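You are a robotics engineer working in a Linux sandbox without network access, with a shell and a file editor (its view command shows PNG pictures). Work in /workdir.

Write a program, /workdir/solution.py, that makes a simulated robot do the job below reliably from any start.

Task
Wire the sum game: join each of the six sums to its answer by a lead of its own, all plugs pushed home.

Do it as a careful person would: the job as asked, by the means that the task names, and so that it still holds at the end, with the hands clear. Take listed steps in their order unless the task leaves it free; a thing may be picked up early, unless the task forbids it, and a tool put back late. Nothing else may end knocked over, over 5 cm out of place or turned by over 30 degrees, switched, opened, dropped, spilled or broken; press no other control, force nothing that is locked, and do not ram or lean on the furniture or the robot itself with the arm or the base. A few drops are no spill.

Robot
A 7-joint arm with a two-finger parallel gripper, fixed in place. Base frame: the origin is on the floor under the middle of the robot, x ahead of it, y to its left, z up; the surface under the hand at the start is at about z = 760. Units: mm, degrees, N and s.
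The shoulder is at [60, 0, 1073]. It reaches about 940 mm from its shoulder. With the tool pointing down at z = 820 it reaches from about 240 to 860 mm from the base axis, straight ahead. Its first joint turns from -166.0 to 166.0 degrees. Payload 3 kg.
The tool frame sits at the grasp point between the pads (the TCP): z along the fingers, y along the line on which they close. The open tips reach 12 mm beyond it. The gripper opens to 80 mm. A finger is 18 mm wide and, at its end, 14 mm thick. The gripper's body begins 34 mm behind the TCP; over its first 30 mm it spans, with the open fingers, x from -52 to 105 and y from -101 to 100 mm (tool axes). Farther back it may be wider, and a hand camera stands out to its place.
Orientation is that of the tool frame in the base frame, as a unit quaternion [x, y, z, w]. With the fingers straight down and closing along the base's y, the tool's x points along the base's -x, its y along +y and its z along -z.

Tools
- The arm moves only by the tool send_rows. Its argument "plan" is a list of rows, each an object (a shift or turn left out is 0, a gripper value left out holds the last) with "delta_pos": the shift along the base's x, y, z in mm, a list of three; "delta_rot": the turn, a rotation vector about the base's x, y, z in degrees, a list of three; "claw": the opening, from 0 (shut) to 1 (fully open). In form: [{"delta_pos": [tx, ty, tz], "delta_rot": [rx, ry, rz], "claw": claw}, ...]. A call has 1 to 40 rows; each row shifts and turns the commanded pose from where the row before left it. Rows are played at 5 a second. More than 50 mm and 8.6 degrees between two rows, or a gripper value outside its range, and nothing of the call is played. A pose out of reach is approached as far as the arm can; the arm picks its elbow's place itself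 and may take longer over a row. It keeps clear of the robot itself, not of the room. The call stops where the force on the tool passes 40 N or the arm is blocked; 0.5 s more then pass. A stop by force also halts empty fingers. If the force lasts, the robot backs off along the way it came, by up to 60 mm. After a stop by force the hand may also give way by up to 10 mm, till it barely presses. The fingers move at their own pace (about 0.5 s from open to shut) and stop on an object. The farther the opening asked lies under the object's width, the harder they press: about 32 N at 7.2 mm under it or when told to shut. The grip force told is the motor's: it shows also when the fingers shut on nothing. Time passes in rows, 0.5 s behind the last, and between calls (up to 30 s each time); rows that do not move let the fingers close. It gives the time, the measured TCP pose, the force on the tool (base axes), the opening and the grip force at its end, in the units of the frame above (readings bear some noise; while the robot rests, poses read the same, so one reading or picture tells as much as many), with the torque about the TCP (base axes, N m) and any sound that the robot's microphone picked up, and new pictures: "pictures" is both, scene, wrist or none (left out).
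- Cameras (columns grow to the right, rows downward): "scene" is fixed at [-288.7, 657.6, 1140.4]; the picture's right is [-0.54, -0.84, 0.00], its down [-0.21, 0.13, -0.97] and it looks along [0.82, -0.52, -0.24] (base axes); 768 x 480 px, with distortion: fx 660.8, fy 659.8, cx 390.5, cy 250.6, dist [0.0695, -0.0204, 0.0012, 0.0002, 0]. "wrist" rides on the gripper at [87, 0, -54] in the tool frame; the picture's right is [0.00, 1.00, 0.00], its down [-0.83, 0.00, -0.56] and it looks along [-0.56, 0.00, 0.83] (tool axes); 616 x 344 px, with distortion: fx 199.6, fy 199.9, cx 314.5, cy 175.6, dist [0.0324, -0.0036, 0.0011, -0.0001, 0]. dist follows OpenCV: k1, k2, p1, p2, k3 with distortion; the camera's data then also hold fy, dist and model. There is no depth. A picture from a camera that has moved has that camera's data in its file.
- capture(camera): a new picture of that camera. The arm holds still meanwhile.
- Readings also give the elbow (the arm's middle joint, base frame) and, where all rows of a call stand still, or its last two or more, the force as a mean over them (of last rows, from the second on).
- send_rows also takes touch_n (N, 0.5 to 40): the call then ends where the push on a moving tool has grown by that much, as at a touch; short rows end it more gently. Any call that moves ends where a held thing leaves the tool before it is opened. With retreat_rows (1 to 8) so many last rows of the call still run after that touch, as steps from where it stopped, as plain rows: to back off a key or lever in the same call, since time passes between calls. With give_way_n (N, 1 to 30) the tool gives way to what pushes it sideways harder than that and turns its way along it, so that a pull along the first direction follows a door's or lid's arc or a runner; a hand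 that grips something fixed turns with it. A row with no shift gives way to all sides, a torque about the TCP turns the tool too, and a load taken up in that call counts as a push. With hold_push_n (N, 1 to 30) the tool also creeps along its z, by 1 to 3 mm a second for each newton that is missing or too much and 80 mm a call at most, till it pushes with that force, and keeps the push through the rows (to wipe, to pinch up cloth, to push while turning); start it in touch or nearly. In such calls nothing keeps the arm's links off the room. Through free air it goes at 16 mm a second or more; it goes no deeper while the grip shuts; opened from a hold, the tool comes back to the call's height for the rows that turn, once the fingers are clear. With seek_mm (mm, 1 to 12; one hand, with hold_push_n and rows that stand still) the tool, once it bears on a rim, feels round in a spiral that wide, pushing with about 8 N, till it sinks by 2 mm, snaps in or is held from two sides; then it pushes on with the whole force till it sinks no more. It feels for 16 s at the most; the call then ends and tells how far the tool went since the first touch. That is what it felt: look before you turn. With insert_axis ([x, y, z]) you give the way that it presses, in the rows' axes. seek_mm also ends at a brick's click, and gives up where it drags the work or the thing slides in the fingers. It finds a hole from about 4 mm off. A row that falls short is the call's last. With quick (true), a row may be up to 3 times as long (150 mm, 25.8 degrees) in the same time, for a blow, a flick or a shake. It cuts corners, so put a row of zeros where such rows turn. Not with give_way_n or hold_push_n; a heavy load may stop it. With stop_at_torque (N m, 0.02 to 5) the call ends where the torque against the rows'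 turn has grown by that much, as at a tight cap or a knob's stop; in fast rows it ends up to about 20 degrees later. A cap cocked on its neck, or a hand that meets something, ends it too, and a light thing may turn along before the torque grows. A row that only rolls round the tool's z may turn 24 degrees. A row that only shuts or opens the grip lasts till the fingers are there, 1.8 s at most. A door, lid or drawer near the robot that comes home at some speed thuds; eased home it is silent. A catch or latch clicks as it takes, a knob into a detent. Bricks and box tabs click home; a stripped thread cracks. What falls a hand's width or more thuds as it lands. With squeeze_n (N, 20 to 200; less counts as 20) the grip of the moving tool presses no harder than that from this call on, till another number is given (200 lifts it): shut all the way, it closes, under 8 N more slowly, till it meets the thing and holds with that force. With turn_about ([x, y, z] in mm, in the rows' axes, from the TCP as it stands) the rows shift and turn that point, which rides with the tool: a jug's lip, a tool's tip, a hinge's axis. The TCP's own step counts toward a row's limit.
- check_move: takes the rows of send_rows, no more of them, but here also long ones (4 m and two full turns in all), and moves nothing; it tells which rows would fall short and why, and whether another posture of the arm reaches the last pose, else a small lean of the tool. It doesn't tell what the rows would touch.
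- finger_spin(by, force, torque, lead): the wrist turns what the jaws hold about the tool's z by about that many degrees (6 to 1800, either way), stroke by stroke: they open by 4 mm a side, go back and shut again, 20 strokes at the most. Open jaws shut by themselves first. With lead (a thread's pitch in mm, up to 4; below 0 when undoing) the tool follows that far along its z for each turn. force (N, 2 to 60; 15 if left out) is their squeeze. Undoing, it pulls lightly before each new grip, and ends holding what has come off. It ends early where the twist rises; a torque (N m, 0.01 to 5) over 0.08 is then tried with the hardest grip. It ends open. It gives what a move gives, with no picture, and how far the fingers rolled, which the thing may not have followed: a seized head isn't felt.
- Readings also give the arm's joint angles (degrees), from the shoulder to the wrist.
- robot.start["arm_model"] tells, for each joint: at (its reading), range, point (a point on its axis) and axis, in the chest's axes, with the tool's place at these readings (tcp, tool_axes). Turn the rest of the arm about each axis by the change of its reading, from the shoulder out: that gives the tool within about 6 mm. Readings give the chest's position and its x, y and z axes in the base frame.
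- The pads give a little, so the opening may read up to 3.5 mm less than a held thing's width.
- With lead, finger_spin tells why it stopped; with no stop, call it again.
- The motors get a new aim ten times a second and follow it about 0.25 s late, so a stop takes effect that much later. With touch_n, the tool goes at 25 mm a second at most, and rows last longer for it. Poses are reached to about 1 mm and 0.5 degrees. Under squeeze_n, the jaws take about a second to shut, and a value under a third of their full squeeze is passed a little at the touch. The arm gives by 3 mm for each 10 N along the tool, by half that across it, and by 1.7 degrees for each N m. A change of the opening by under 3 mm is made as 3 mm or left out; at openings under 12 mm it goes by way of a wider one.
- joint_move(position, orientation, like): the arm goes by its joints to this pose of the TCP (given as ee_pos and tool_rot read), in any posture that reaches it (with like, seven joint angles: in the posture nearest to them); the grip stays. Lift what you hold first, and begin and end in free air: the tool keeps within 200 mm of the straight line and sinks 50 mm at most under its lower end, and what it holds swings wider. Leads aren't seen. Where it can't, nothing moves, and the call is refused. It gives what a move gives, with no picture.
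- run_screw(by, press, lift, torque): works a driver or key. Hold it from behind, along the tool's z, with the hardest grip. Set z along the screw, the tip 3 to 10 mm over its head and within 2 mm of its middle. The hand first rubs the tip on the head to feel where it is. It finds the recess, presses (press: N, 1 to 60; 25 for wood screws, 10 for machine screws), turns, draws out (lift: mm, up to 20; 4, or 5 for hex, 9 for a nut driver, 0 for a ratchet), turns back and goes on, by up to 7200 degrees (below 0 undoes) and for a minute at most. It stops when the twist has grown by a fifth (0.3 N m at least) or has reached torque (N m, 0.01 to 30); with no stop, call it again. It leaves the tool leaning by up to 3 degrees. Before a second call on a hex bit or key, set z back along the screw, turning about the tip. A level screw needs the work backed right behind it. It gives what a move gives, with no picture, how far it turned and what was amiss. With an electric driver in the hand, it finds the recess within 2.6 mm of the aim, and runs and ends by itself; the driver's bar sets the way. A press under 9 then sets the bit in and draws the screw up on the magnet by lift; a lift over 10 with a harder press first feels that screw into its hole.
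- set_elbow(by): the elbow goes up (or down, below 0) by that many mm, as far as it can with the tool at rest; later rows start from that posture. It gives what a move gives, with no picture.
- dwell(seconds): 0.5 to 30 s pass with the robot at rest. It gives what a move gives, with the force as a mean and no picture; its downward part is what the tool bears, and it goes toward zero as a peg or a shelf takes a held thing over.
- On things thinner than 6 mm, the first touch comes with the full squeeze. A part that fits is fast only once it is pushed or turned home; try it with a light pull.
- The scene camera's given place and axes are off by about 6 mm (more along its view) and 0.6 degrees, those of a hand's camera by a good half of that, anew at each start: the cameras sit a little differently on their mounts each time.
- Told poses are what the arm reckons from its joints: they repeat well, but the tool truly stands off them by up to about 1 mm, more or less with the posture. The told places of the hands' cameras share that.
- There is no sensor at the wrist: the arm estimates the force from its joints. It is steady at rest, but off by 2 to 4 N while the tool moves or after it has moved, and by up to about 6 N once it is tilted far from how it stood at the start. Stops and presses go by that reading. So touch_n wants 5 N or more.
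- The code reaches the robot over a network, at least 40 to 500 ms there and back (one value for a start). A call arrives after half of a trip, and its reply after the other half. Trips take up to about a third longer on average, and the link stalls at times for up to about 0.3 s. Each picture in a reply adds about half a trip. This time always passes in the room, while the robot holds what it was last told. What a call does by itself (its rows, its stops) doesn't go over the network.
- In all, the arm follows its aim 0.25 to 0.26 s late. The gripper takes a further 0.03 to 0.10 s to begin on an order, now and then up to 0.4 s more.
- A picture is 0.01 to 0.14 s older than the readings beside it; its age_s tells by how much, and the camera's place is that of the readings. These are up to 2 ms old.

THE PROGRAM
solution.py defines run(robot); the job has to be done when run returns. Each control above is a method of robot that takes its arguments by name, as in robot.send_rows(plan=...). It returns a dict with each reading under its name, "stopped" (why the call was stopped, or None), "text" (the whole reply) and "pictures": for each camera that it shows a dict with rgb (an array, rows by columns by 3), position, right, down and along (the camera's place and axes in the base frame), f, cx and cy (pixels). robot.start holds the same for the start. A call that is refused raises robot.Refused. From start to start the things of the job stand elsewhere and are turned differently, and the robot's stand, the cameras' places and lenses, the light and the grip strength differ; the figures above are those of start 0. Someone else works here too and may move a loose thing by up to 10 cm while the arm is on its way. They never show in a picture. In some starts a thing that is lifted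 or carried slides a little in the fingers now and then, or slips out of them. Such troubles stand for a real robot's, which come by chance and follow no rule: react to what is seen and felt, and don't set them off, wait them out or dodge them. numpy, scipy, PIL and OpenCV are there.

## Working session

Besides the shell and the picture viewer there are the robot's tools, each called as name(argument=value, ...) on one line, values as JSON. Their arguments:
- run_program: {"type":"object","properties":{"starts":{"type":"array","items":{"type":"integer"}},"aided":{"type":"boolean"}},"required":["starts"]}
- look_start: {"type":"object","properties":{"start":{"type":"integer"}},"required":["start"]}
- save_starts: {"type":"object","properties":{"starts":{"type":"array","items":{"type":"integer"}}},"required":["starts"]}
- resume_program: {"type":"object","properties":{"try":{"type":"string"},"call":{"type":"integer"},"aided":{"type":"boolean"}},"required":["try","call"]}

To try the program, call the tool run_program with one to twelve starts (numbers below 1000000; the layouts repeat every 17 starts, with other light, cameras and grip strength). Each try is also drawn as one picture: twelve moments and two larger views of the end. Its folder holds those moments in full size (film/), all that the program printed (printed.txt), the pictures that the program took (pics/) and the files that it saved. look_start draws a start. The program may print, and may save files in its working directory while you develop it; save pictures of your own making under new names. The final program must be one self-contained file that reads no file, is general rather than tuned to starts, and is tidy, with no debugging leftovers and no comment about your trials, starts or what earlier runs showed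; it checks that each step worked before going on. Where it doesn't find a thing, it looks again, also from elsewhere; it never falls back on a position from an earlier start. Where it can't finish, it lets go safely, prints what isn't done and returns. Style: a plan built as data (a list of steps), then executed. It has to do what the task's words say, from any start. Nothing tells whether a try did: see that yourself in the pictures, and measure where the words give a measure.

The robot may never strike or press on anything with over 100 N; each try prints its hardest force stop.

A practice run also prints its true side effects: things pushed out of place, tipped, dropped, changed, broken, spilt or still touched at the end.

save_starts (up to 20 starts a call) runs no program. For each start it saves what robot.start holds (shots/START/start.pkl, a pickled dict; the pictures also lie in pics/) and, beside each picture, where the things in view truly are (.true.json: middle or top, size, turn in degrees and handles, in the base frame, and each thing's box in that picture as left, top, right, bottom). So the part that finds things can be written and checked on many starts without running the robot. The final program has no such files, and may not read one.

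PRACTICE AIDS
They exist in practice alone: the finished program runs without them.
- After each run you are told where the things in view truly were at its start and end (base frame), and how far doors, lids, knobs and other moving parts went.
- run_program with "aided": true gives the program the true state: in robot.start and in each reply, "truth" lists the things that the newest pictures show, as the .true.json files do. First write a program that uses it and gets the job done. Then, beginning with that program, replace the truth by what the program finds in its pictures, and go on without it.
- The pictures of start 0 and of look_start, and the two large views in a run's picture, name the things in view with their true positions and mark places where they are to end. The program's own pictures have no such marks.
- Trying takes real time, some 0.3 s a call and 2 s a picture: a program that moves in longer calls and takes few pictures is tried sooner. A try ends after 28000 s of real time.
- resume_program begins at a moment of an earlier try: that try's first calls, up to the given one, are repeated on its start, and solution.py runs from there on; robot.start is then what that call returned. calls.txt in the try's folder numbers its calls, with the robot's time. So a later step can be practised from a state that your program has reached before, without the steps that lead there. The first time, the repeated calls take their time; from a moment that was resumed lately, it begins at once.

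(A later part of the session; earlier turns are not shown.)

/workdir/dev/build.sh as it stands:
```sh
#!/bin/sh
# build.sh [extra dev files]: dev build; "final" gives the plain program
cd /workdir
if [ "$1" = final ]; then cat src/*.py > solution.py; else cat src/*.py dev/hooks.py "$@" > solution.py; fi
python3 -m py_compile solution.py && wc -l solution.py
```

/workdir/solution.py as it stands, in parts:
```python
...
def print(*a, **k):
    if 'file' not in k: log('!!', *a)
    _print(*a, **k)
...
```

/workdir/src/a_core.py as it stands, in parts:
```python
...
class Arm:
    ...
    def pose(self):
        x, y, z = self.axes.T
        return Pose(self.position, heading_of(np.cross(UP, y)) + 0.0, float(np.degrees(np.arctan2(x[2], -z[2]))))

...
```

```bash
cd /workdir && cat src/e_bench.py src/g_run.py
```

```text
# ---------------------------------------------------------------- choosing grips and places

PICK_OPENING = 24.0
REAR_GRIP = 17.5
STANDING = Plug(np.array([-2.6, 0.0, 31.0]), np.array([0.0, 0.0, 1.0]))


def block(*ranges):
    """A grid of points that fills a block."""
    sides = [np.linspace(low, high, int(np.ceil((high - low) / 8.0)) + 1) for low, high in ranges]
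    return np.stack(np.meshgrid(*sides), -1).reshape(-1, 3)


HAND = np.vstack([
    block((-PAD_HALF, PAD_HALF), (PICK_OPENING / 2, PICK_OPENING / 2 + 14), (-12, FINGERTIP)),
    block((-PAD_HALF, PAD_HALF), (-PICK_OPENING / 2 - 14, -PICK_OPENING / 2), (-12, FINGERTIP)),
    block((-17, 17), (-101, 101), (-36, -36)),
    block((-32, 32), (-101, 101), (-64, -64)),
    block((-52, -20), (-32, 32), (-53, -45)),
    block((70, 105), (-22, 22), (-44, -36)),
    [level(angle) * 50 + (0, 0, z) for angle in range(90, 271, 9) for z in range(-88, -137, -8)],
])


def pad_exit(tilt):
    """Where the axis of a lying plug leaves the pads, in the tool frame, with the fingertips on the mat."""
    return np.array([BODY_RADIUS / np.sin(np.radians(tilt)) - PAD_HALF, 0.0, FINGERTIP])


@dataclass
class Grip:
    """A way to take a lying plug. One with a steep tilt takes its rear, so that it can be stood up."""
    tilt: float
    turn: float

    @property
    def by_rear(self):
        return self.tilt > 30.0

    @property
    def pivot(self):
        """About where the plug turns between the pads, in the tool frame."""
        return pad_exit(self.tilt) - (2.2, 0.0, 4.0)

    def pose(self, plug):
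        heading, tilt = plug.heading + self.turn, np.radians(self.tilt)
        axes = tool_axes(heading, self.tilt)
        if self.by_rear:
            return Pose(plug.at(REAR_GRIP) - axes @ pad_exit(self.tilt), heading, self.tilt)
        depth = FINGERTIP + (PAD_HALF * np.sin(tilt) - BODY_RADIUS) / np.cos(tilt)
        return Pose(plug.at(BODY / 2) - depth * axes[:, 2], heading, self.tilt)


REAR_GRIPS = sorted((Grip(tilt, turn) for tilt in (45, 40, 35) for turn in (0, -8, 8, -16, 16, -24, 24)),
                    key=lambda grip: 0.5 * abs(grip.turn) - grip.tilt)
FLAT_GRIPS = [Grip(tilt, flip + turn) for turn in (0, -12, 12, -24, 24) for tilt in (15, 0) for flip in (0, 180)]
GRIPS = tuple(REAR_GRIPS + FLAT_GRIPS)


@dataclass
class Lead:
    """A lead: its colour, where a loose plug of it was last, the sockets that it is in, and where it was put down."""
    tint: np.ndarray
    place: np.ndarray
    sockets: list = field(default_factory=list)
    spots: list = field(default_factory=list)


@dataclass
class Bench:
    """What is known of the work place.

    `lying` are the loose plugs, `missed` the poses in which the fingers shut on nothing, and `strewn` the points of
    the mat that plugs and cords cover.
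    """
    box: Frame
    top: np.ndarray
    mat: Frame
    white: np.ndarray
    leads: list = field(default_factory=list)
    lying: list = field(default_factory=list)
    missed: list = field(default_factory=list)
    strewn: np.ndarray = field(default_factory=lambda: np.empty((0, 3)))

    @property
    def filled(self):
        return [socket for lead in self.leads for socket in lead.sockets]

    def socket(self, index):
        return self.box.world(SOCKETS[index])

    def side_of(self, point):
        return 1 if self.box.local(point)[1] > 0 else -1

    def on_box(self, points, margin=0.0):
        return np.all(abs(self.box.local(points)) < BOX_HALF + margin, -1)

    def on_mat(self, points, margin=0.0):
        return np.all(abs(self.mat.local(points)) < MAT_HALF + margin, -1)

    def ground(self, points, taken):
        """The height that the hand has to keep above. Other things stand close behind and beside the mat."""
        x, y = self.mat.local(points).T
        beyond = np.maximum(x - MAT_HALF[0], abs(y) - MAT_HALF[1])
        height = self.mat.origin[2] + np.select([beyond > 140, beyond > 70, beyond > 36], [190, 70, 47], -2.0)
        height[self.on_box(points, 4.0)] = self.box.origin[2] + (3.0 if not self.on_box(taken.front) else -2.0)
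        for index in self.filled:
            near = np.linalg.norm((points - self.socket(index))[:, :2], axis=1) < BODY_RADIUS + 7
            height[near] = self.box.origin[2] + BODY + RELIEF + 3
        for plug in self.lying:
            if plug.distance(taken.at(BODY / 2)) > BODY_RADIUS:
                near = plug.distance(points) < BODY_RADIUS + 3
                height[near] = np.maximum(height[near], plug.front[2] + BODY_RADIUS + 1)
        return height

    def allows(self, grip, plug):
        pose = grip.pose(plug)
        if not pose.feasible or any(np.linalg.norm(pose.position - other.position) < 4.0 for other in self.missed):
            return False
        points = pose.position + HAND @ pose.axes.T
        return bool(np.all(points[:, 2] > self.ground(points, plug)))

    def best_grip(self, plug, grips=GRIPS):
        return next((grip for grip in grips if self.allows(grip, plug)), None)

    def free_spot(self, side, socket, grip, used):
        """A new place where a grip can lay a plug so that it is easy to take, within the cord's reach of a socket."""
        def merit(plug):
            astray = [Plug(plug.front + level(self.box.heading + way) * 12, level(plug.heading + turn))
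                      for way, turn in ((0, 12), (90, -12), (180, 12), (270, -12), (90, 12), (270, 12))]
            ease = np.mean([any(self.allows(grip, other) for grip in GRIPS[:10]) for other in astray])
            room = min([np.min(other.distance(plug.at(np.array([0.0, BODY])))) for other in self.lying] + [70.0])
            room += np.min(plug.distance(self.strewn), initial=30.0)
            span = np.linalg.norm((plug.at(BODY + RELIEF + 30) - self.socket(socket))[:2])
            bend = abs(wrap(plug.heading - heading_of(plug.front - self.socket(socket))))
            again = sum(np.linalg.norm(plug.at(BODY) - other.at(BODY)) < 25 for other in used)
            return (1.5 * ease + room / 70 - max(span - CORD_REACH, 0) / 15 - bend / 150 - again
                    - self.mat.local(plug.front)[0] / 300)

        spots = [Plug(self.mat.world((x, side * y), BODY_RADIUS), level(self.mat.heading + side * heading))
                 for x in (-85, -60, -35, 0, 40) for y in (250, 275, 300, 330) for heading in (90, 115, 135, 155)]
        return max([plug for plug in spots if self.allows(grip, plug)] or spots, key=merit)

    def wall(self, side):
        """A free place on an end wall of the box, at the height of its top, and the heading towards it."""
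        def room(x):
            way = self.box.world([(x, side * (BOX_HALF[1] + out)) for out in (0, 15)])
            return min([np.min(plug.distance(way)) for plug in self.lying] + [20.0])

        place = (max((-40, -25, -55, -10, 5, 20), key=room), side * BOX_HALF[1])
        return self.box.world(place), self.box.heading - side * 90

    def approach(self, socket, heading):
        """A heading for the camera at a socket, near to a given one, with a free line of sight."""
        def hindrance(turn):
            sight = self.socket(socket) + np.outer((15, 30, 45, 60), level(heading + turn))
            gaps = [np.linalg.norm(sight - self.socket(other), axis=1).min()
                    for other in self.filled if other != socket]
            reachable = Pose(self.socket(socket) + UP * 50, heading + turn).feasible
            return abs(turn) / 15 - min(gaps + [20.0]) - 100 * reachable

        return heading + min((0, -25, 25, -50, 50, -75, 75), key=hindrance)

    def beside(self, socket, heading):
        """A place on the top next to a socket, to its left or right as the camera looks, away from other plugs."""
        places = [self.socket(socket) + level(heading + turn) * 13 for turn in (90, -90)]
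        return max(places, key=lambda place: min([np.linalg.norm(place - self.socket(other)) for other in self.filled]
                                                 + [40.0 + abs(self.box.local(place)[0]) / 10]))

    def landing(self, socket, heading):
        """Where to bring a plug down without dragging a cord across its socket or treading on one.

        Cords arch inside the row of answers, so those are reached from outside; they hang on both sides of the sums.
        """
        return self.beside(socket, heading) if socket in ANSWERS else self.socket(socket)


# ---------------------------------------------------------------- the plan

ATTEMPTS, ROUNDS = 4, 3
PLUG_IN = (Worker.take, Worker.stand_up, Worker.lay_out, Worker.insert, Worker.press, Worker.back_off)


@dataclass
class Step:
    """Putting one plug of a lead into one socket, by a series of the worker's actions."""
    name: str
    lead: Lead
    socket: int
    actions: tuple
    after: tuple = ()

    @property
    def done(self):
        return self.socket in self.lead.sockets

    @property
    def due(self):
        return not self.done and all(step.done for step in self.after)


def make_plan(bench, pairs):
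    """Outer sockets go first, and pairs close together last, for their cords fall along the rows.

    Each lead starts at the socket nearest to its end of the box, and front leads go first.
    """
    def nearest_first(lead, sockets):
        return sorted(sockets, key=lambda socket: -bench.side_of(lead.place) * SOCKETS[socket][1])

    def lateness(pair):
        first, second = SOCKETS[list(pair[1:])]
        return np.linalg.norm(first - second) < 100.0, -max(abs(first[1]), abs(second[1]))

    def cost(leads):
        return sum((BOX_HALF[1] - bench.side_of(lead.place) * SOCKETS[nearest_first(lead, sockets)[0]][1]) ** 2
                   - 0.01 * turn * bench.mat.local(lead.place)[0]
                   for turn, (lead, (_, *sockets)) in enumerate(zip(leads, pairs)))

    pairs, plan = sorted(pairs, key=lateness), []
    for lead, (text, *sockets) in zip(min(itertools.permutations(bench.leads), key=cost), pairs):
        first, second = nearest_first(lead, sockets)
        plan.append(Step(f"the first plug for {text}", lead, first, PLUG_IN))
        plan.append(Step(f"the second plug for {text}", lead, second, PLUG_IN, after=(plan[-1],)))
    return plan


def carry_out(worker, step):
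    for _ in range(ATTEMPTS):
        try:
            for action in step.actions:
                action(worker, step.lead, step.socket)
            return
        except Trouble as trouble:
            print(f"{step.name}: {trouble}")
            worker.recover(step.lead, step.socket)
            if step.done:
                return


def draw_up_plan(worker):
    """The plan for what the worker sees; an empty one if the scene cannot be made out."""
    for _ in range(ATTEMPTS):
        try:
            pairs = worker.survey()
            return make_plan(worker.bench, pairs)
        except Trouble as trouble:
            print(f"looking round: {trouble}")
            worker.withdraw()
    return []


def check(worker):
    """Lets the worker look over the plugs; True if it could."""
    try:
        worker.inspect()
        return True
    except Trouble as trouble:
        print(f"checking the plugs: {trouble}")
        return False


def execute(worker, plan):
    """Carries out the steps that are due, in rounds; True if the plugs could be looked over at the end."""
    checked = False
    for _ in range(ROUNDS):
        for step in plan:
            if step.due:
                carry_out(worker, step)
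        checked = check(worker)
        if checked and all(step.done for step in plan):
            break
    worker.withdraw()
    return checked


def run(robot):
    worker = Worker(robot)
    plan = draw_up_plan(worker)
    try:
        checked = bool(plan) and execute(worker, plan)
    except Caught as trouble:
        print(f"stopping: {trouble}")
        checked = False
    undone = [step.name for step in plan if not step.done or step.socket in worker.not_home]
    if not checked:
        undone.append("the last look at the plugs" if plan else "all the sums")
    print(f"Not done: {', '.join(undone)}." if undone else "All sums are joined to their answers.")
```

```bash
cd /workdir && sed -n 1,270p src/f_work.py
```

```text
# ---------------------------------------------------------------- the steps

TRAVEL, CORDS_SLACK, CORDS_TAUT = 110.0, 80.0, 190.0
GENTLE, FIRM, PRESS = 20, 200, 32.0
EMPTY_OPENING, LOOSE_OPENING = 1.5, 15.0
BOX_VIEWS = (((0, 110), 85, 150, 0), ((0, 85), 30, 165, 28), ((0, 0), 0, 160, 30), ((0, 0), 0, 260, 10),
             ((0, -85), -30, 165, 28), ((0, -110), -75, 150, 0))


class Worker:
    """The steps of the job. Each one checks its result and raises Trouble if it is not as it should be."""

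    def __init__(self, robot):
        self.arm = Arm(robot)
        self.bench = None
        self.grip = None
        self.held = None
        self.sightings = []
        self.proud = 0.0
        self.not_home = set()

    @property
    def top_z(self):
        return self.bench.box.origin[2] if self.bench else TABLE_Z + 45

    # ---- looking

    def travel(self, goal, height=TRAVEL, **options):
        self.arm.travel(goal, self.top_z + height, **options)

    def look_at(self, target, heading, distance, tilt=25.0):
        self.travel(viewpoint(target, heading, distance, tilt), opening=None if self.held else FULL_OPENING)
        if not self.held:
            self.arm.untwist()
        return self.arm.look()

    def look_out(self):
        """A first frame of the box, from high up, and a view that shows all of it."""
        arm, top, start = self.arm, self.top_z, heading_of(self.arm.position)
        arm.grip(FULL_OPENING)
        for bearing in start + np.array([0, -35, 35, 70, 0, -70]):
            arm.swing(Pose(level(bearing) * 600 + UP * (top + 235), bearing + 180, 20))
            box = place_box(arm.look(), top, 4)
            if box:
                view = self.look_at(box.origin, box.heading + 180, 300, 15)
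                box = place_box(view, top, 10)
            if box:
                return box, view
        raise Trouble("the box is not to be seen")

    def survey(self):
        """Finds the box, the mat and the leads, and returns the sums with their sockets."""
        self.bench = None
        box, overview = self.look_out()
        views = [self.look_at(box.world(xy), box.heading + 180 + turn, distance, tilt)
                 for xy, turn, distance, tilt in BOX_VIEWS]
        for _ in range(2):
            self.arm.mount, box, error = calibrate(views, box)
        if error > 0.8:
            raise Trouble("the views of the box do not agree")
        top = map_top(views, box)
        pairs = read_pairs(top, box)
        overview.remount(self.arm.mount)
        ends = [self.look_at(box.world((-30, side * 265), -BOX_HEIGHT), box.heading + 180 + side * 15, 280)
                for side in (-1, 1)]
        self.bench = Bench(box, top, *find_mat([overview, views[3]] + ends, box))
        for view, side in zip(ends, (-1, 1)):
            self.note_plugs(view, side)
            for plug in self.bench.lying:
                tint = tint_of_plug(view, self.bench.white, plug)
                if (self.bench.side_of(plug.front) == side and plug.score > 0.72
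                        and all(np.linalg.norm(tint - lead.tint) > 0.3 for lead in self.bench.leads)):
                    self.bench.leads.append(Lead(tint, plug.front))
        if len(self.bench.leads) != len(pairs):
            raise Trouble(f"{len(self.bench.leads)} leads are seen for {len(pairs)} sums")
        return pairs

    def note_plugs(self, view, side):
        """Notes the plugs and cords that lie on one half of the mat."""
        bench = self.bench
        sheet = Sheet(bench.mat.lifted(BODY_RADIUS), MAT_HALF / (1, 2) - 3, 1.5, (0, side * MAT_HALF[1] / 2))
        alike = likeness(view, bench.white) * (1 - box_outline(view, bench.box))
        bench.strewn = np.vstack([bench.strewn[bench.box.local(bench.strewn)[:, 1] * side < 0],
                                  sheet.points[view.sample(alike * view.clear(), sheet.points) > 0.6]])
        fits = [fit_lying(view, likeness(view, bench.white, tint_of_plug(view, bench.white, plug)), plug)
                for plug in spot_plugs(view, alike, sheet, 0.75)]
        bench.lying = [plug for plug in bench.lying if bench.side_of(plug.front) != side]
        bench.lying += [plug for plug in fits if plug.score > 0.65 and not bench.on_box(plug.at(BODY / 2), 12)]

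    def follow_box(self, view):
        """Brings the box's frame up to date from a view, and from others if need be; returns how far it moved."""
        bench = self.bench
        box = track_box(view, bench.box, bench.top)
        for turn in (0, -40, 40):
            if box is None:
                view = self.look_at(bench.box.origin, bench.box.heading + 180 + turn, 230, 15)
                guesses = (bench.box, spot_box(view, bench.box.origin[2]))
                box = next(filter(None, (track_box(view, guess, bench.top) for guess in guesses if guess)), None)
        if box is None:
            raise Trouble("the box is not to be seen")
        moved = np.linalg.norm(box.world(SOCKETS) - bench.box.world(SOCKETS), axis=1).max()
        bench.box = box
        return moved

    def loose_plugs(self, view, lead, centre, reach):
        """The lead's plugs within reach of a point, on the mat or on the box, whose print can mimic a black one."""
        bench, plugs, doubt = self.bench, [], 0.25 * is_grey(lead.tint)
        alike = likeness(view, bench.white, lead.tint)
        pixels = np.stack(np.indices(alike.shape)[::-1], -1).astype(float)
        for socket in lead.sockets:
            alike = alike * (1 - silhouette(view, Plug(bench.socket(socket), -UP), pixels))
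        on_box = box_outline(view, bench.box)
        for frame, mask, shown in ((bench.mat, alike, 1 - on_box), (bench.box, widened(alike), on_box)):
            sheet = Sheet(frame.lifted(BODY_RADIUS), (reach, reach), 1.5, frame.local(centre))
            fits = [fit_lying(view, mask, plug) for plug in spot_plugs(view, mask * shown, sheet)]
            plugs += [plug for plug in fits if plug.score > 0.62 and bench.on_mat(plug.at(BODY / 2), 8.0)
                      and bench.on_box(plug.at(BODY / 2)) == (frame is bench.box)]
        plugs.sort(key=lambda plug: doubt * bench.on_box(plug.at(BODY / 2)) - plug.score)
        return plugs[:2 - len(lead.sockets)]

    def find(self, lead):
        """The lead's loose plug that is easiest to take, and the grip for it; None if there is no such plug."""
        bench = self.bench
        side = bench.side_of(lead.place)
        places = [(lead.place, 15 * side), (bench.mat.world((0, side * 250)), -45 * side), (bench.box.origin, 0),
                  (bench.mat.world((0, -side * 250)), -15 * side), (bench.mat.world((-100, 0)), 40)]
        for place, turn in places:
            view = self.look_at(place, bench.mat.heading + 180 + turn, 260)
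            bench.box = track_box(view, bench.box, bench.top) or bench.box
            self.note_plugs(view, bench.side_of(place))
            choices = [(plug, bench.best_grip(plug)) for plug in self.loose_plugs(view, lead, place, 200)]
            choices = [(plug, grip) for plug, grip in choices if grip]
            if choices:
                return min(choices, key=lambda choice: (GRIPS.index(choice[1]), bench.mat.local(choice[0].front)[0]))
        return None

    def see_held(self, view, lead):
        plug = fit_held(view, likeness(view, self.bench.white, lead.tint), self.held)
        if self.arm.opening < 9.0 or plug.score < 0.5:
            raise Trouble("the plug is no longer held by its body")
        return plug

    def sight(self, view, lead):
        """Notes where the front of the plug that stands in the fingers shows, with no cord before it."""
        front = fit_rim(view, view.from_tool(self.see_held(view, lead).front))
        self.sightings = self.sightings[-1:] + [(front - view.tcp) @ view.tool]

    def inspect(self):
        """Looks at the box from three places, and takes the sockets whose plugs have come out off their leads."""
        bench = self.bench
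        views = [self.look_at(bench.box.world((0, y), BODY / 2), bench.box.heading + 180, 220, 0)
                 for y in (-125, 0, 125)]
        self.follow_box(views[1])
        bare = see_through(views, bench.box, bench.top)
        for lead in bench.leads:
            lead.sockets = [socket for socket in lead.sockets if bare[socket] < 0.4]

    # ---- handling

    def take(self, lead, socket):
        """Takes a loose plug of the lead by its rear; one that lies badly for that is first moved."""
        for _ in range(4):
            choice = self.find(lead)
            if choice is None:
                self.draw_out(lead, socket)
            elif self.pick(lead, *choice):
                return
            else:
                self.put_down(lead, socket)
        raise Trouble("the plug does not come to lie well")

    def draw_out(self, lead, socket):
        """Drags a lead by its cord towards free room, for its plugs lie too close to something to be taken."""
        arm, bench = self.arm, self.bench
        side = bench.side_of(lead.place)
        sheet = Sheet(bench.mat.lifted(CORD_RADIUS), MAT_HALF / (1, 2) - 3, 1.5, (0, side * MAT_HALF[1] / 2))
        view = self.look_at(bench.mat.world((0, side * 260)), bench.mat.heading + 180 + 15 * side, 220)
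        bits = spot_cord(view, likeness(view, bench.white, lead.tint) * (1 - box_outline(view, bench.box)),
                         likeness(view, bench.white), sheet)
        goal = bench.free_spot(side, (lead.sockets + [socket])[0], FLAT_GRIPS[0], lead.spots)
        bits.sort(key=lambda bit: np.linalg.norm(bit.at(BODY / 2) - [lead.place, goal.front], axis=1) @ (1.0, 0.3)
                  - 80 * bit.score)
        bit = next((bit for bit in bits if bench.best_grip(bit, FLAT_GRIPS)), None)
        if bit is None:
            raise Trouble("no part of the lead is seen where it can be taken")
        lead.spots.append(goal)
        pose = bench.best_grip(bit, FLAT_GRIPS).pose(bit)
        self.travel(pose.shifted(UP * 60), opening=LOOSE_OPENING)
        self.pinch(pose)
        arm.lift(15.0)
        arm.move(arm.aim.shifted(unit(goal.front - bit.at(BODY / 2)) * 70.0), step=5.0, touch_n=6.0)
        arm.grip(PICK_OPENING)
        arm.lift(50.0)

    def pinch(self, pose):
        """Lowers the fingers till they bear on the ground and shuts them; returns how far above the pose they are."""
        arm = self.arm
        arm.go(pose.shifted(UP * 40), pose.shifted(UP * 8), step=15.0)
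        arm.go(pose.shifted(UP * 6))
        for _ in range(2):
            if arm.position[2] > pose.position[2] + 2.0:
                arm.lower(arm.position[2] - pose.position[2] + 3.0, 7.0)
        short = arm.position[2] - pose.position[2]
        arm.grip(0.0, squeeze_n=GENTLE)
        if arm.opening < EMPTY_OPENING:
            arm.grip(PICK_OPENING)
            self.bench.missed.append(pose)
            raise Trouble("the fingers did not get hold of the lead")
        return short

    def pick(self, lead, plug, grip):
        """Lifts a loose plug of the lead; True if it is held so that it can be stood up."""
        arm, bench = self.arm, self.bench
        for _ in range(3):
            lead.place = plug.front
            self.travel(grip.pose(plug).shifted(UP * 60), opening=PICK_OPENING)
            near = self.loose_plugs(arm.look(), lead, plug.front, 70)
            if not near:
                raise Trouble("the plug is not where it was seen")
            before, plug = plug, min(near, key=lambda other: np.linalg.norm(other.front - plug.front))
            still = np.linalg.norm(plug.front - before.front) < 15 and plug.axis @ before.axis > 0.9
            if still and bench.allows(grip, plug):
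                break
            grip = bench.best_grip(plug)
            if grip is None:
                raise Trouble("there is no room to take the plug")
        else:
            raise Trouble("the plug does not lie still")
        pose = grip.pose(plug)
        short = self.pinch(pose)
        aligned = Plug(plug.front, level(pose.heading + 180 * (abs(grip.turn) > 90)))
        self.grip, self.held = grip, aligned.in_tool(arm.position, arm.axes)
        self.held.front[1] = 0.0
        bench.lying = [other for other in bench.lying if other.distance(plug.at(BODY / 2)) > BODY_RADIUS]
        arm.lift(50.0)
        return grip.by_rear and short < 2.6 and 9.5 < arm.opening < 12.5

    def put_down(self, lead, socket):
        """Lays the held plug where it is easy to take again."""
        arm, bench = self.arm, self.bench
        grip = Grip(self.grip.tilt, 180 * (abs(self.grip.turn) > 90))
        anchor = (lead.sockets + [socket])[0]
        side = bench.side_of(bench.socket(anchor) if lead.sockets else arm.position)
        spot = bench.free_spot(side, anchor, grip, lead.spots)
        lead.spots.append(spot)
        self.travel(grip.pose(spot).shifted(UP * 30))
        arm.lower(30.0, 7.0, step=3.0)
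        arm.grip(PICK_OPENING)
        self.held, lead.place = None, spot.front
        arm.lift(50.0)

    def stand_up(self, lead, socket):
        """Strokes the pin along an end wall of the box, so that the plug swings in line with the fingers."""
        arm, bench = self.arm, self.bench
        side = bench.side_of(arm.position)
        for _ in range(3):
            wall, heading = bench.wall(side)
            self.travel(Pose(wall + UP * TRAVEL - level(heading) * 10, heading, 20.0))
            view = arm.look()
            seen = self.see_held(view, lead)
            if self.follow_box(view) < 15.0:
                break
        wall, heading = bench.wall(side)
        ahead, pivot = level(heading), pad_exit(self.grip.tilt)
        length = np.linalg.norm(seen.at(-PIN) - pivot) - 1.5

        def pose(done, back=0.0):
            slope = np.radians(self.grip.tilt + (90 - self.grip.tilt) * done)
```

```bash
cd /workdir && sed -n 271,520p src/f_work.py
```

```text
            out = 2 + length * np.cos(slope) + back - 0.6 * done
            height = -20 + 14 * done + length * np.sin(slope) - 1.3 * back / np.tan(slope)
            return Pose(wall - ahead * out + UP * height - tool_axes(heading, 0) @ pivot, heading)

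        self.travel(pose(0, 4).shifted(UP * 45 - ahead * 5))
        arm.go(pose(0, 4), step=8.0)
        arm.move(*[pose(done) for done in np.linspace(0, 1, 13)], step=2.0, squeeze_n=GENTLE)
        arm.go(arm.aim.shifted(-ahead * 6), step=3.0, squeeze_n=FIRM)
        self.held = Plug(STANDING.front + (0, 0, length - 30), STANDING.axis)
        arm.lift(40.0)
        lead.place, self.sightings = wall - ahead * 40, []
        self.sight(arm.look(), lead)
        if abs(self.sightings[0][2] - STANDING.front[2]) > 9.0:
            raise Trouble("the plug did not stand up")

    def lay_out(self, lead, socket):
        """Lifts the lead till its other plug hangs free, and lays that one down on the way to the socket."""
        if lead.sockets:
            return
        arm, bench = self.arm, self.bench
        heading = arm.aim.heading
        foot = bench.mat.world((-89, bench.side_of(arm.position) * 340))
        start, end = foot + level(heading) * 35, bench.socket(socket) - UP * BOX_HEIGHT
        arm.go(arm.aim.shifted(UP * 40), Pose(start + UP * 350, heading), step=20.0)
        arm.robot.dwell(seconds=1.0)
        arc = ((0, 310), (45, 270), (100, 220), (150, 170), (180, 146))
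        arm.go(*[Pose(start + unit(end - start) * way + UP * height, heading) for way, height in arc], step=15.0)
        lead.place = foot + unit(end - foot) * 40
        bench.lying.append(Plug(lead.place + UP * BODY_RADIUS, unit(foot - end)))

    def over(self, point, heading):
        """The pose that brings the tip of the held plug to a point."""
        return Pose(point - tool_axes(heading, 0) @ self.held.at(-PIN), heading)

    @property
    def tip(self):
        return self.held.from_tool(self.arm.position, self.arm.axes).at(-PIN)

    def insert(self, lead, socket):
        """Feels the pin into a socket and pushes it in as far as it goes with ease."""
        arm, bench = self.arm, self.bench
        heading, misses = bench.approach(socket, arm.aim.heading), []
        for _ in range(5):
            self.travel(Pose(bench.landing(socket, heading) + UP * TRAVEL, heading))
            view = arm.look()
            self.sight(view, lead)
            if self.follow_box(view) > 8.0:
                continue
            hole = Frame(self.gauge(socket, heading), heading)
            self.sweep(hole)
            if self.probe(hole, misses) and self.seat(hole):
                arm.grip(LOOSE_OPENING)
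                self.held = None
                lead.sockets.append(socket)
                return
        raise Trouble("the pin does not find the hole")

    def gauge(self, socket, heading):
        """Sets the pin on the top beside a socket to learn how the plug sits in the hand; returns the hole's place.

        Of the last three sightings of the plug, one that disagrees with the others is left out. A front that is a
        little off its usual place means that the plug is held off it; only what goes beyond that is a lean.
        """
        arm, bench = self.arm, self.bench
        hover = UP * (max(front[2] for front in self.sightings) + PIN + 7.0) + level(heading) * 3.5
        self.travel(Pose(bench.landing(socket, heading) + hover, heading))
        arm.go(Pose(bench.beside(socket, heading) + hover, heading), step=7.0)
        arm.sink(3.0)
        if not arm.touch(20):
            raise Trouble("the pin did not meet the box")
        view = arm.look()
        bench.box = track_box(view, bench.box, bench.top) or bench.box
        hole = bench.socket(socket)
        eye, length = (view.position - view.tcp) @ view.tool, view.tcp[2] - hole[2] - PIN
        fronts = [eye + (front - eye) * (length - eye[2]) / (front[2] - eye[2]) for front in self.sightings]
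        fronts = np.array(fronts + [(fit_rim(view, view.from_tool(fronts[-1])) - view.tcp) @ view.tool])
        gaps = np.linalg.norm(fronts[:, None] - fronts, axis=-1)
        front = fronts[gaps[gaps.sum(1).argmin()] < 1.8].mean(0)
        lever = (front - self.grip.pivot) * (1, 0, 1)
        self.held = Plug(front, unit(lever - np.clip(lever * (1, 0, 0), -1.3, 1.3)))
        arm.lift(arm.lag + 2.0)
        if abs(self.held.axis[0]) > np.sin(np.radians(12.0)):
            raise Trouble("the plug does not stand straight in the fingers")
        disc = fit_disc(view, hole)
        return disc if disc is not None and np.linalg.norm(disc - hole) < 1.5 else hole

    def sweep(self, hole):
        """Strokes the pin outwards all round a socket, just above the top: a cord under the plug would keep it out."""
        stroke = ((0, 7.0), (0, 1.4), (0, 1.4), (17, 1.4), (17, 1.4), (17, 7.0))
        poses = [self.over(hole.world(level(way)[:2] * reach, height), hole.heading)
                 for way in range(0, 360, 60) for reach, height in stroke]
        self.arm.go(self.arm.aim.shifted(UP * 5.0), *poses, poses[0], step=6.0)

    def probe(self, hole, misses):
        """Dips the pin at the likeliest places round the origin of `hole`; True once it sinks in."""
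        arm = self.arm
        for _ in range(5):
            arm.settle(self.over(hole.world(next_probe(misses), 2.0), hole.heading))
            arm.sink(4.5)
            if self.tip[2] < hole.origin[2] - 1.1:
                return True
            misses.append(hole.local(self.tip))
            arm.lift(4.5)
        return False

    def seat(self, hole):
        """Rights a plug whose tip is in the hole and works it in; True if it is in, else it is lifted out."""
        arm, length = self.arm, self.held.front[2] - self.grip.pivot[2]
        depth, middle = hole.origin[2] - self.tip[2], hole.world(hole.local(self.tip) * (0, 1))
        self.held = Plug(self.held.at(length) + length * STANDING.axis, STANDING.axis)
        flush = self.over(middle, hole.heading)
        arm.move(flush.shifted(-UP * (depth + 1.0)), step=1.5)
        for sway in (2.0, 4.0, 0.0):
            depth = flush.position[2] - arm.push(12.0, flush.position[2] - PIN - 3.0)
            if depth > 6.5 or not sway:
                break
            loop = [level(hole.heading) * np.cos(turn) + level(hole.heading + 90) * np.sin(turn) * 0.4
                    for turn in np.arange(12) * np.pi / 4]
            arm.move(*[flush.shifted(sway * way - UP * (depth + 3.0)) for way in loop + [np.zeros(3)]])
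            arm.sink(-arm.lag)
        if 6.2 < depth < PIN + 3.0:
            self.proud = max(PIN - depth, 0.0)
            return True
        arm.lift(depth + 3.0)
        return False

    def press(self, lead, socket):
        """Presses the plug just seated home. If it stays proud, a cord is caught under it, and is combed out."""
        across, along = self.bench.box.heading + 180, self.arm.aim.heading
        home = self.bear_down(lead, socket, self.proud)
        for heading, way in itertools.product((across, along), (1, -1)):
            if not home:
                self.comb(socket, heading, way)
                home = self.bear_down(lead, socket, 2.0)
        if not home:
            self.not_home.add(socket)

    def bear_down(self, lead, socket, proud):
        """Pushes on the shoulder of a plug that stands so much proud; True if it goes home and doesn't spring back."""
        arm, level_z = self.arm, self.bench.socket(socket)[2] + BODY + FINGERTIP
        home, gap = arm.aim.shifted(UP * (level_z - arm.aim.position[2])), proud
        for slant, height in ((0.2, proud), (0.3, 0.0), (0.1, 0.0)):
            if not self.clasp(home, height + 1.8):
                break
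            gap = arm.push(PRESS, level_z - 4.0, slant) - level_z
            springy = arm.position[2] - level_z - gap > 0.6
            arm.grip(LOOSE_OPENING)
            if -1.8 < gap < (4.8 if springy else 3.0):
                return not springy
        self.tug(lead, socket, home.shifted(UP * (np.clip(gap, 0.0, 6.0) - 9.0)))
        return gap < 3.0

    def comb(self, socket, heading, way):
        """Draws the fingertips along the top on both sides of a plug, forwards or backwards."""
        foot, ahead = Pose(self.bench.socket(socket) + UP * (FINGERTIP + 1.0), heading), level(heading) * way * PAD_HALF
        above, start, end = foot.shifted(UP * 30.0), foot.shifted(-ahead), foot.shifted(ahead)
        self.arm.move(above, start.shifted(UP * 20.0), start, start, end, end, end.shifted(UP * 20.0), above,
                      step=4.0, opening=LOOSE_OPENING + 3.0)
        self.arm.go(above)

    def clasp(self, home, height):
        """Shuts the fingers on a plug's strain relief, which is thinner than its body and thicker than its cord."""
        arm = self.arm
        for _ in range(5):
            arm.move(home.shifted(UP * height), step=4.0)
            arm.grip(0.0, squeeze_n=GENTLE)
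            width = arm.opening
            if 5.5 < width < 9.0:
                return True
            arm.grip(LOOSE_OPENING)
            height += 3.0 if width >= 9.0 else -3.0
            if height < -1.5:
                break
        return False

    def tug(self, lead, socket, pose):
        """Tries with a light pull whether a plug is fast in its socket; one that is not is drawn out."""
        arm = self.arm
        arm.move(pose, step=3.0, touch_n=10.0)
        arm.grip(0.0, squeeze_n=FIRM)
        arm.aim = arm.pose
        arm.sink(-2.5)
        if arm.opening > 5.5 and arm.lag < -1.6:
            arm.sink(-arm.lag)
            arm.grip(LOOSE_OPENING)
            return
        lead.sockets.remove(socket)
        self.held = STANDING if arm.opening > 5.5 else None
        raise Trouble("the plug does not go home")

    def back_off(self, lead, socket):
        """Rises from a plug with the fingers nearly shut, so high that a cord that hangs on a pad would pull.

        Such a cord is slackened, and shed by opening the fingers and turning them into line with it.
        """
        arm, foot, heading = self.arm, self.bench.socket(socket), self.arm.aim.heading
        way = np.copysign(1.0, wrap(self.bench.box.heading + 180 - heading))
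        for turn in (0, 90, 0, 120, 30):
            arm.go(Pose(foot + UP * CORDS_SLACK, heading + way * turn), step=12.0)
            slack = arm.aim
            if arm.move(slack.shifted(UP * (CORDS_TAUT - CORDS_SLACK)), step=5.0, touch_n=6.0):
                return
            arm.move(slack, step=12.0)
            arm.grip(FULL_OPENING)
        raise Caught("a cord hangs on the hand")

    # ---- getting out of trouble

    def recover(self, lead, socket):
        """Gets the hand clear and empty after a step has failed. What resists a lift is let go where it is."""
        arm = self.arm
        for _ in range(2):
            try:
                if self.held and arm.opening > EMPTY_OPENING:
                    start = arm.aim
                    if not arm.move(start.shifted(UP * 30.0), step=3.0, touch_n=7.0):
                        arm.move(start, step=3.0)
                        break
                    self.put_down(lead, socket)
                break
            except Trouble as trouble:
                print(f"putting the plug down: {trouble}")
        self.withdraw()

    def withdraw(self):
        """Lets go, and raises the hand clear of the cords."""
        arm, self.held = self.arm, None
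        with contextlib.suppress(Trouble):
            arm.aim = arm.pose
            arm.grip(max(arm.opening, LOOSE_OPENING))
            arm.move(arm.aim.shifted(UP * max(self.top_z + TRAVEL + 30.0 - arm.position[2], 0.0)), step=12.0)
            arm.untwist()


def next_probe(misses):
    """Where to dip the pin next, given where it has missed. A plug that is not quite upright has its tip ahead."""
    grid = np.stack(np.mgrid[-6:6.1:0.2, -6:6.1:0.2], -1)
    chance = (1 + np.sum(((grid + (0.4, 0.0)) / (1.7, 0.8)) ** 2, -1)) ** -2.5
    for miss in misses:
        chance *= 1 - 0.95 * np.exp(-(np.linalg.norm(grid - miss, axis=-1) / 1.0) ** 4)
    chance = ndimage.gaussian_filter(chance, 2.5)
    return grid[np.unravel_index(chance.argmax(), chance.shape)]
```

```bash
cd /workdir && sed -i 's/heading_of(np.cross(UP, y)) + 0.0,/heading_of(np.cross(UP, y)),/' src/a_core.py && dev/build.sh final && python3 - <<'E'
import ast,collections,re
s=open('solution.py').read(); t=ast.parse(s)
words=collections.Counter(re.findall(r'[A-Za-z_]\w*',s))
names=set()
for n in ast.walk(t):
    if isinstance(n,(ast.FunctionDef,ast.ClassDef)): names.add(n.name)
    elif isinstance(n,ast.Name) and isinstance(n.ctx,ast.Store): names.add(n.id)
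    elif isinstance(n,ast.alias): names.add((n.asname or n.name).split('.')[0])
print('used once:',[n for n in names if words[n]<2])
print(re.findall(r'open\(|imwrite|pickle|truth|np\.load|np\.save',s))
E
cp solution.py /workdir/dev/final_candidate.py; md5sum solution.py
```

```text
1637 solution.py
used once: ['run']
[]
827bf861260595d6f9c736c5edaf3aa9  solution.py
```

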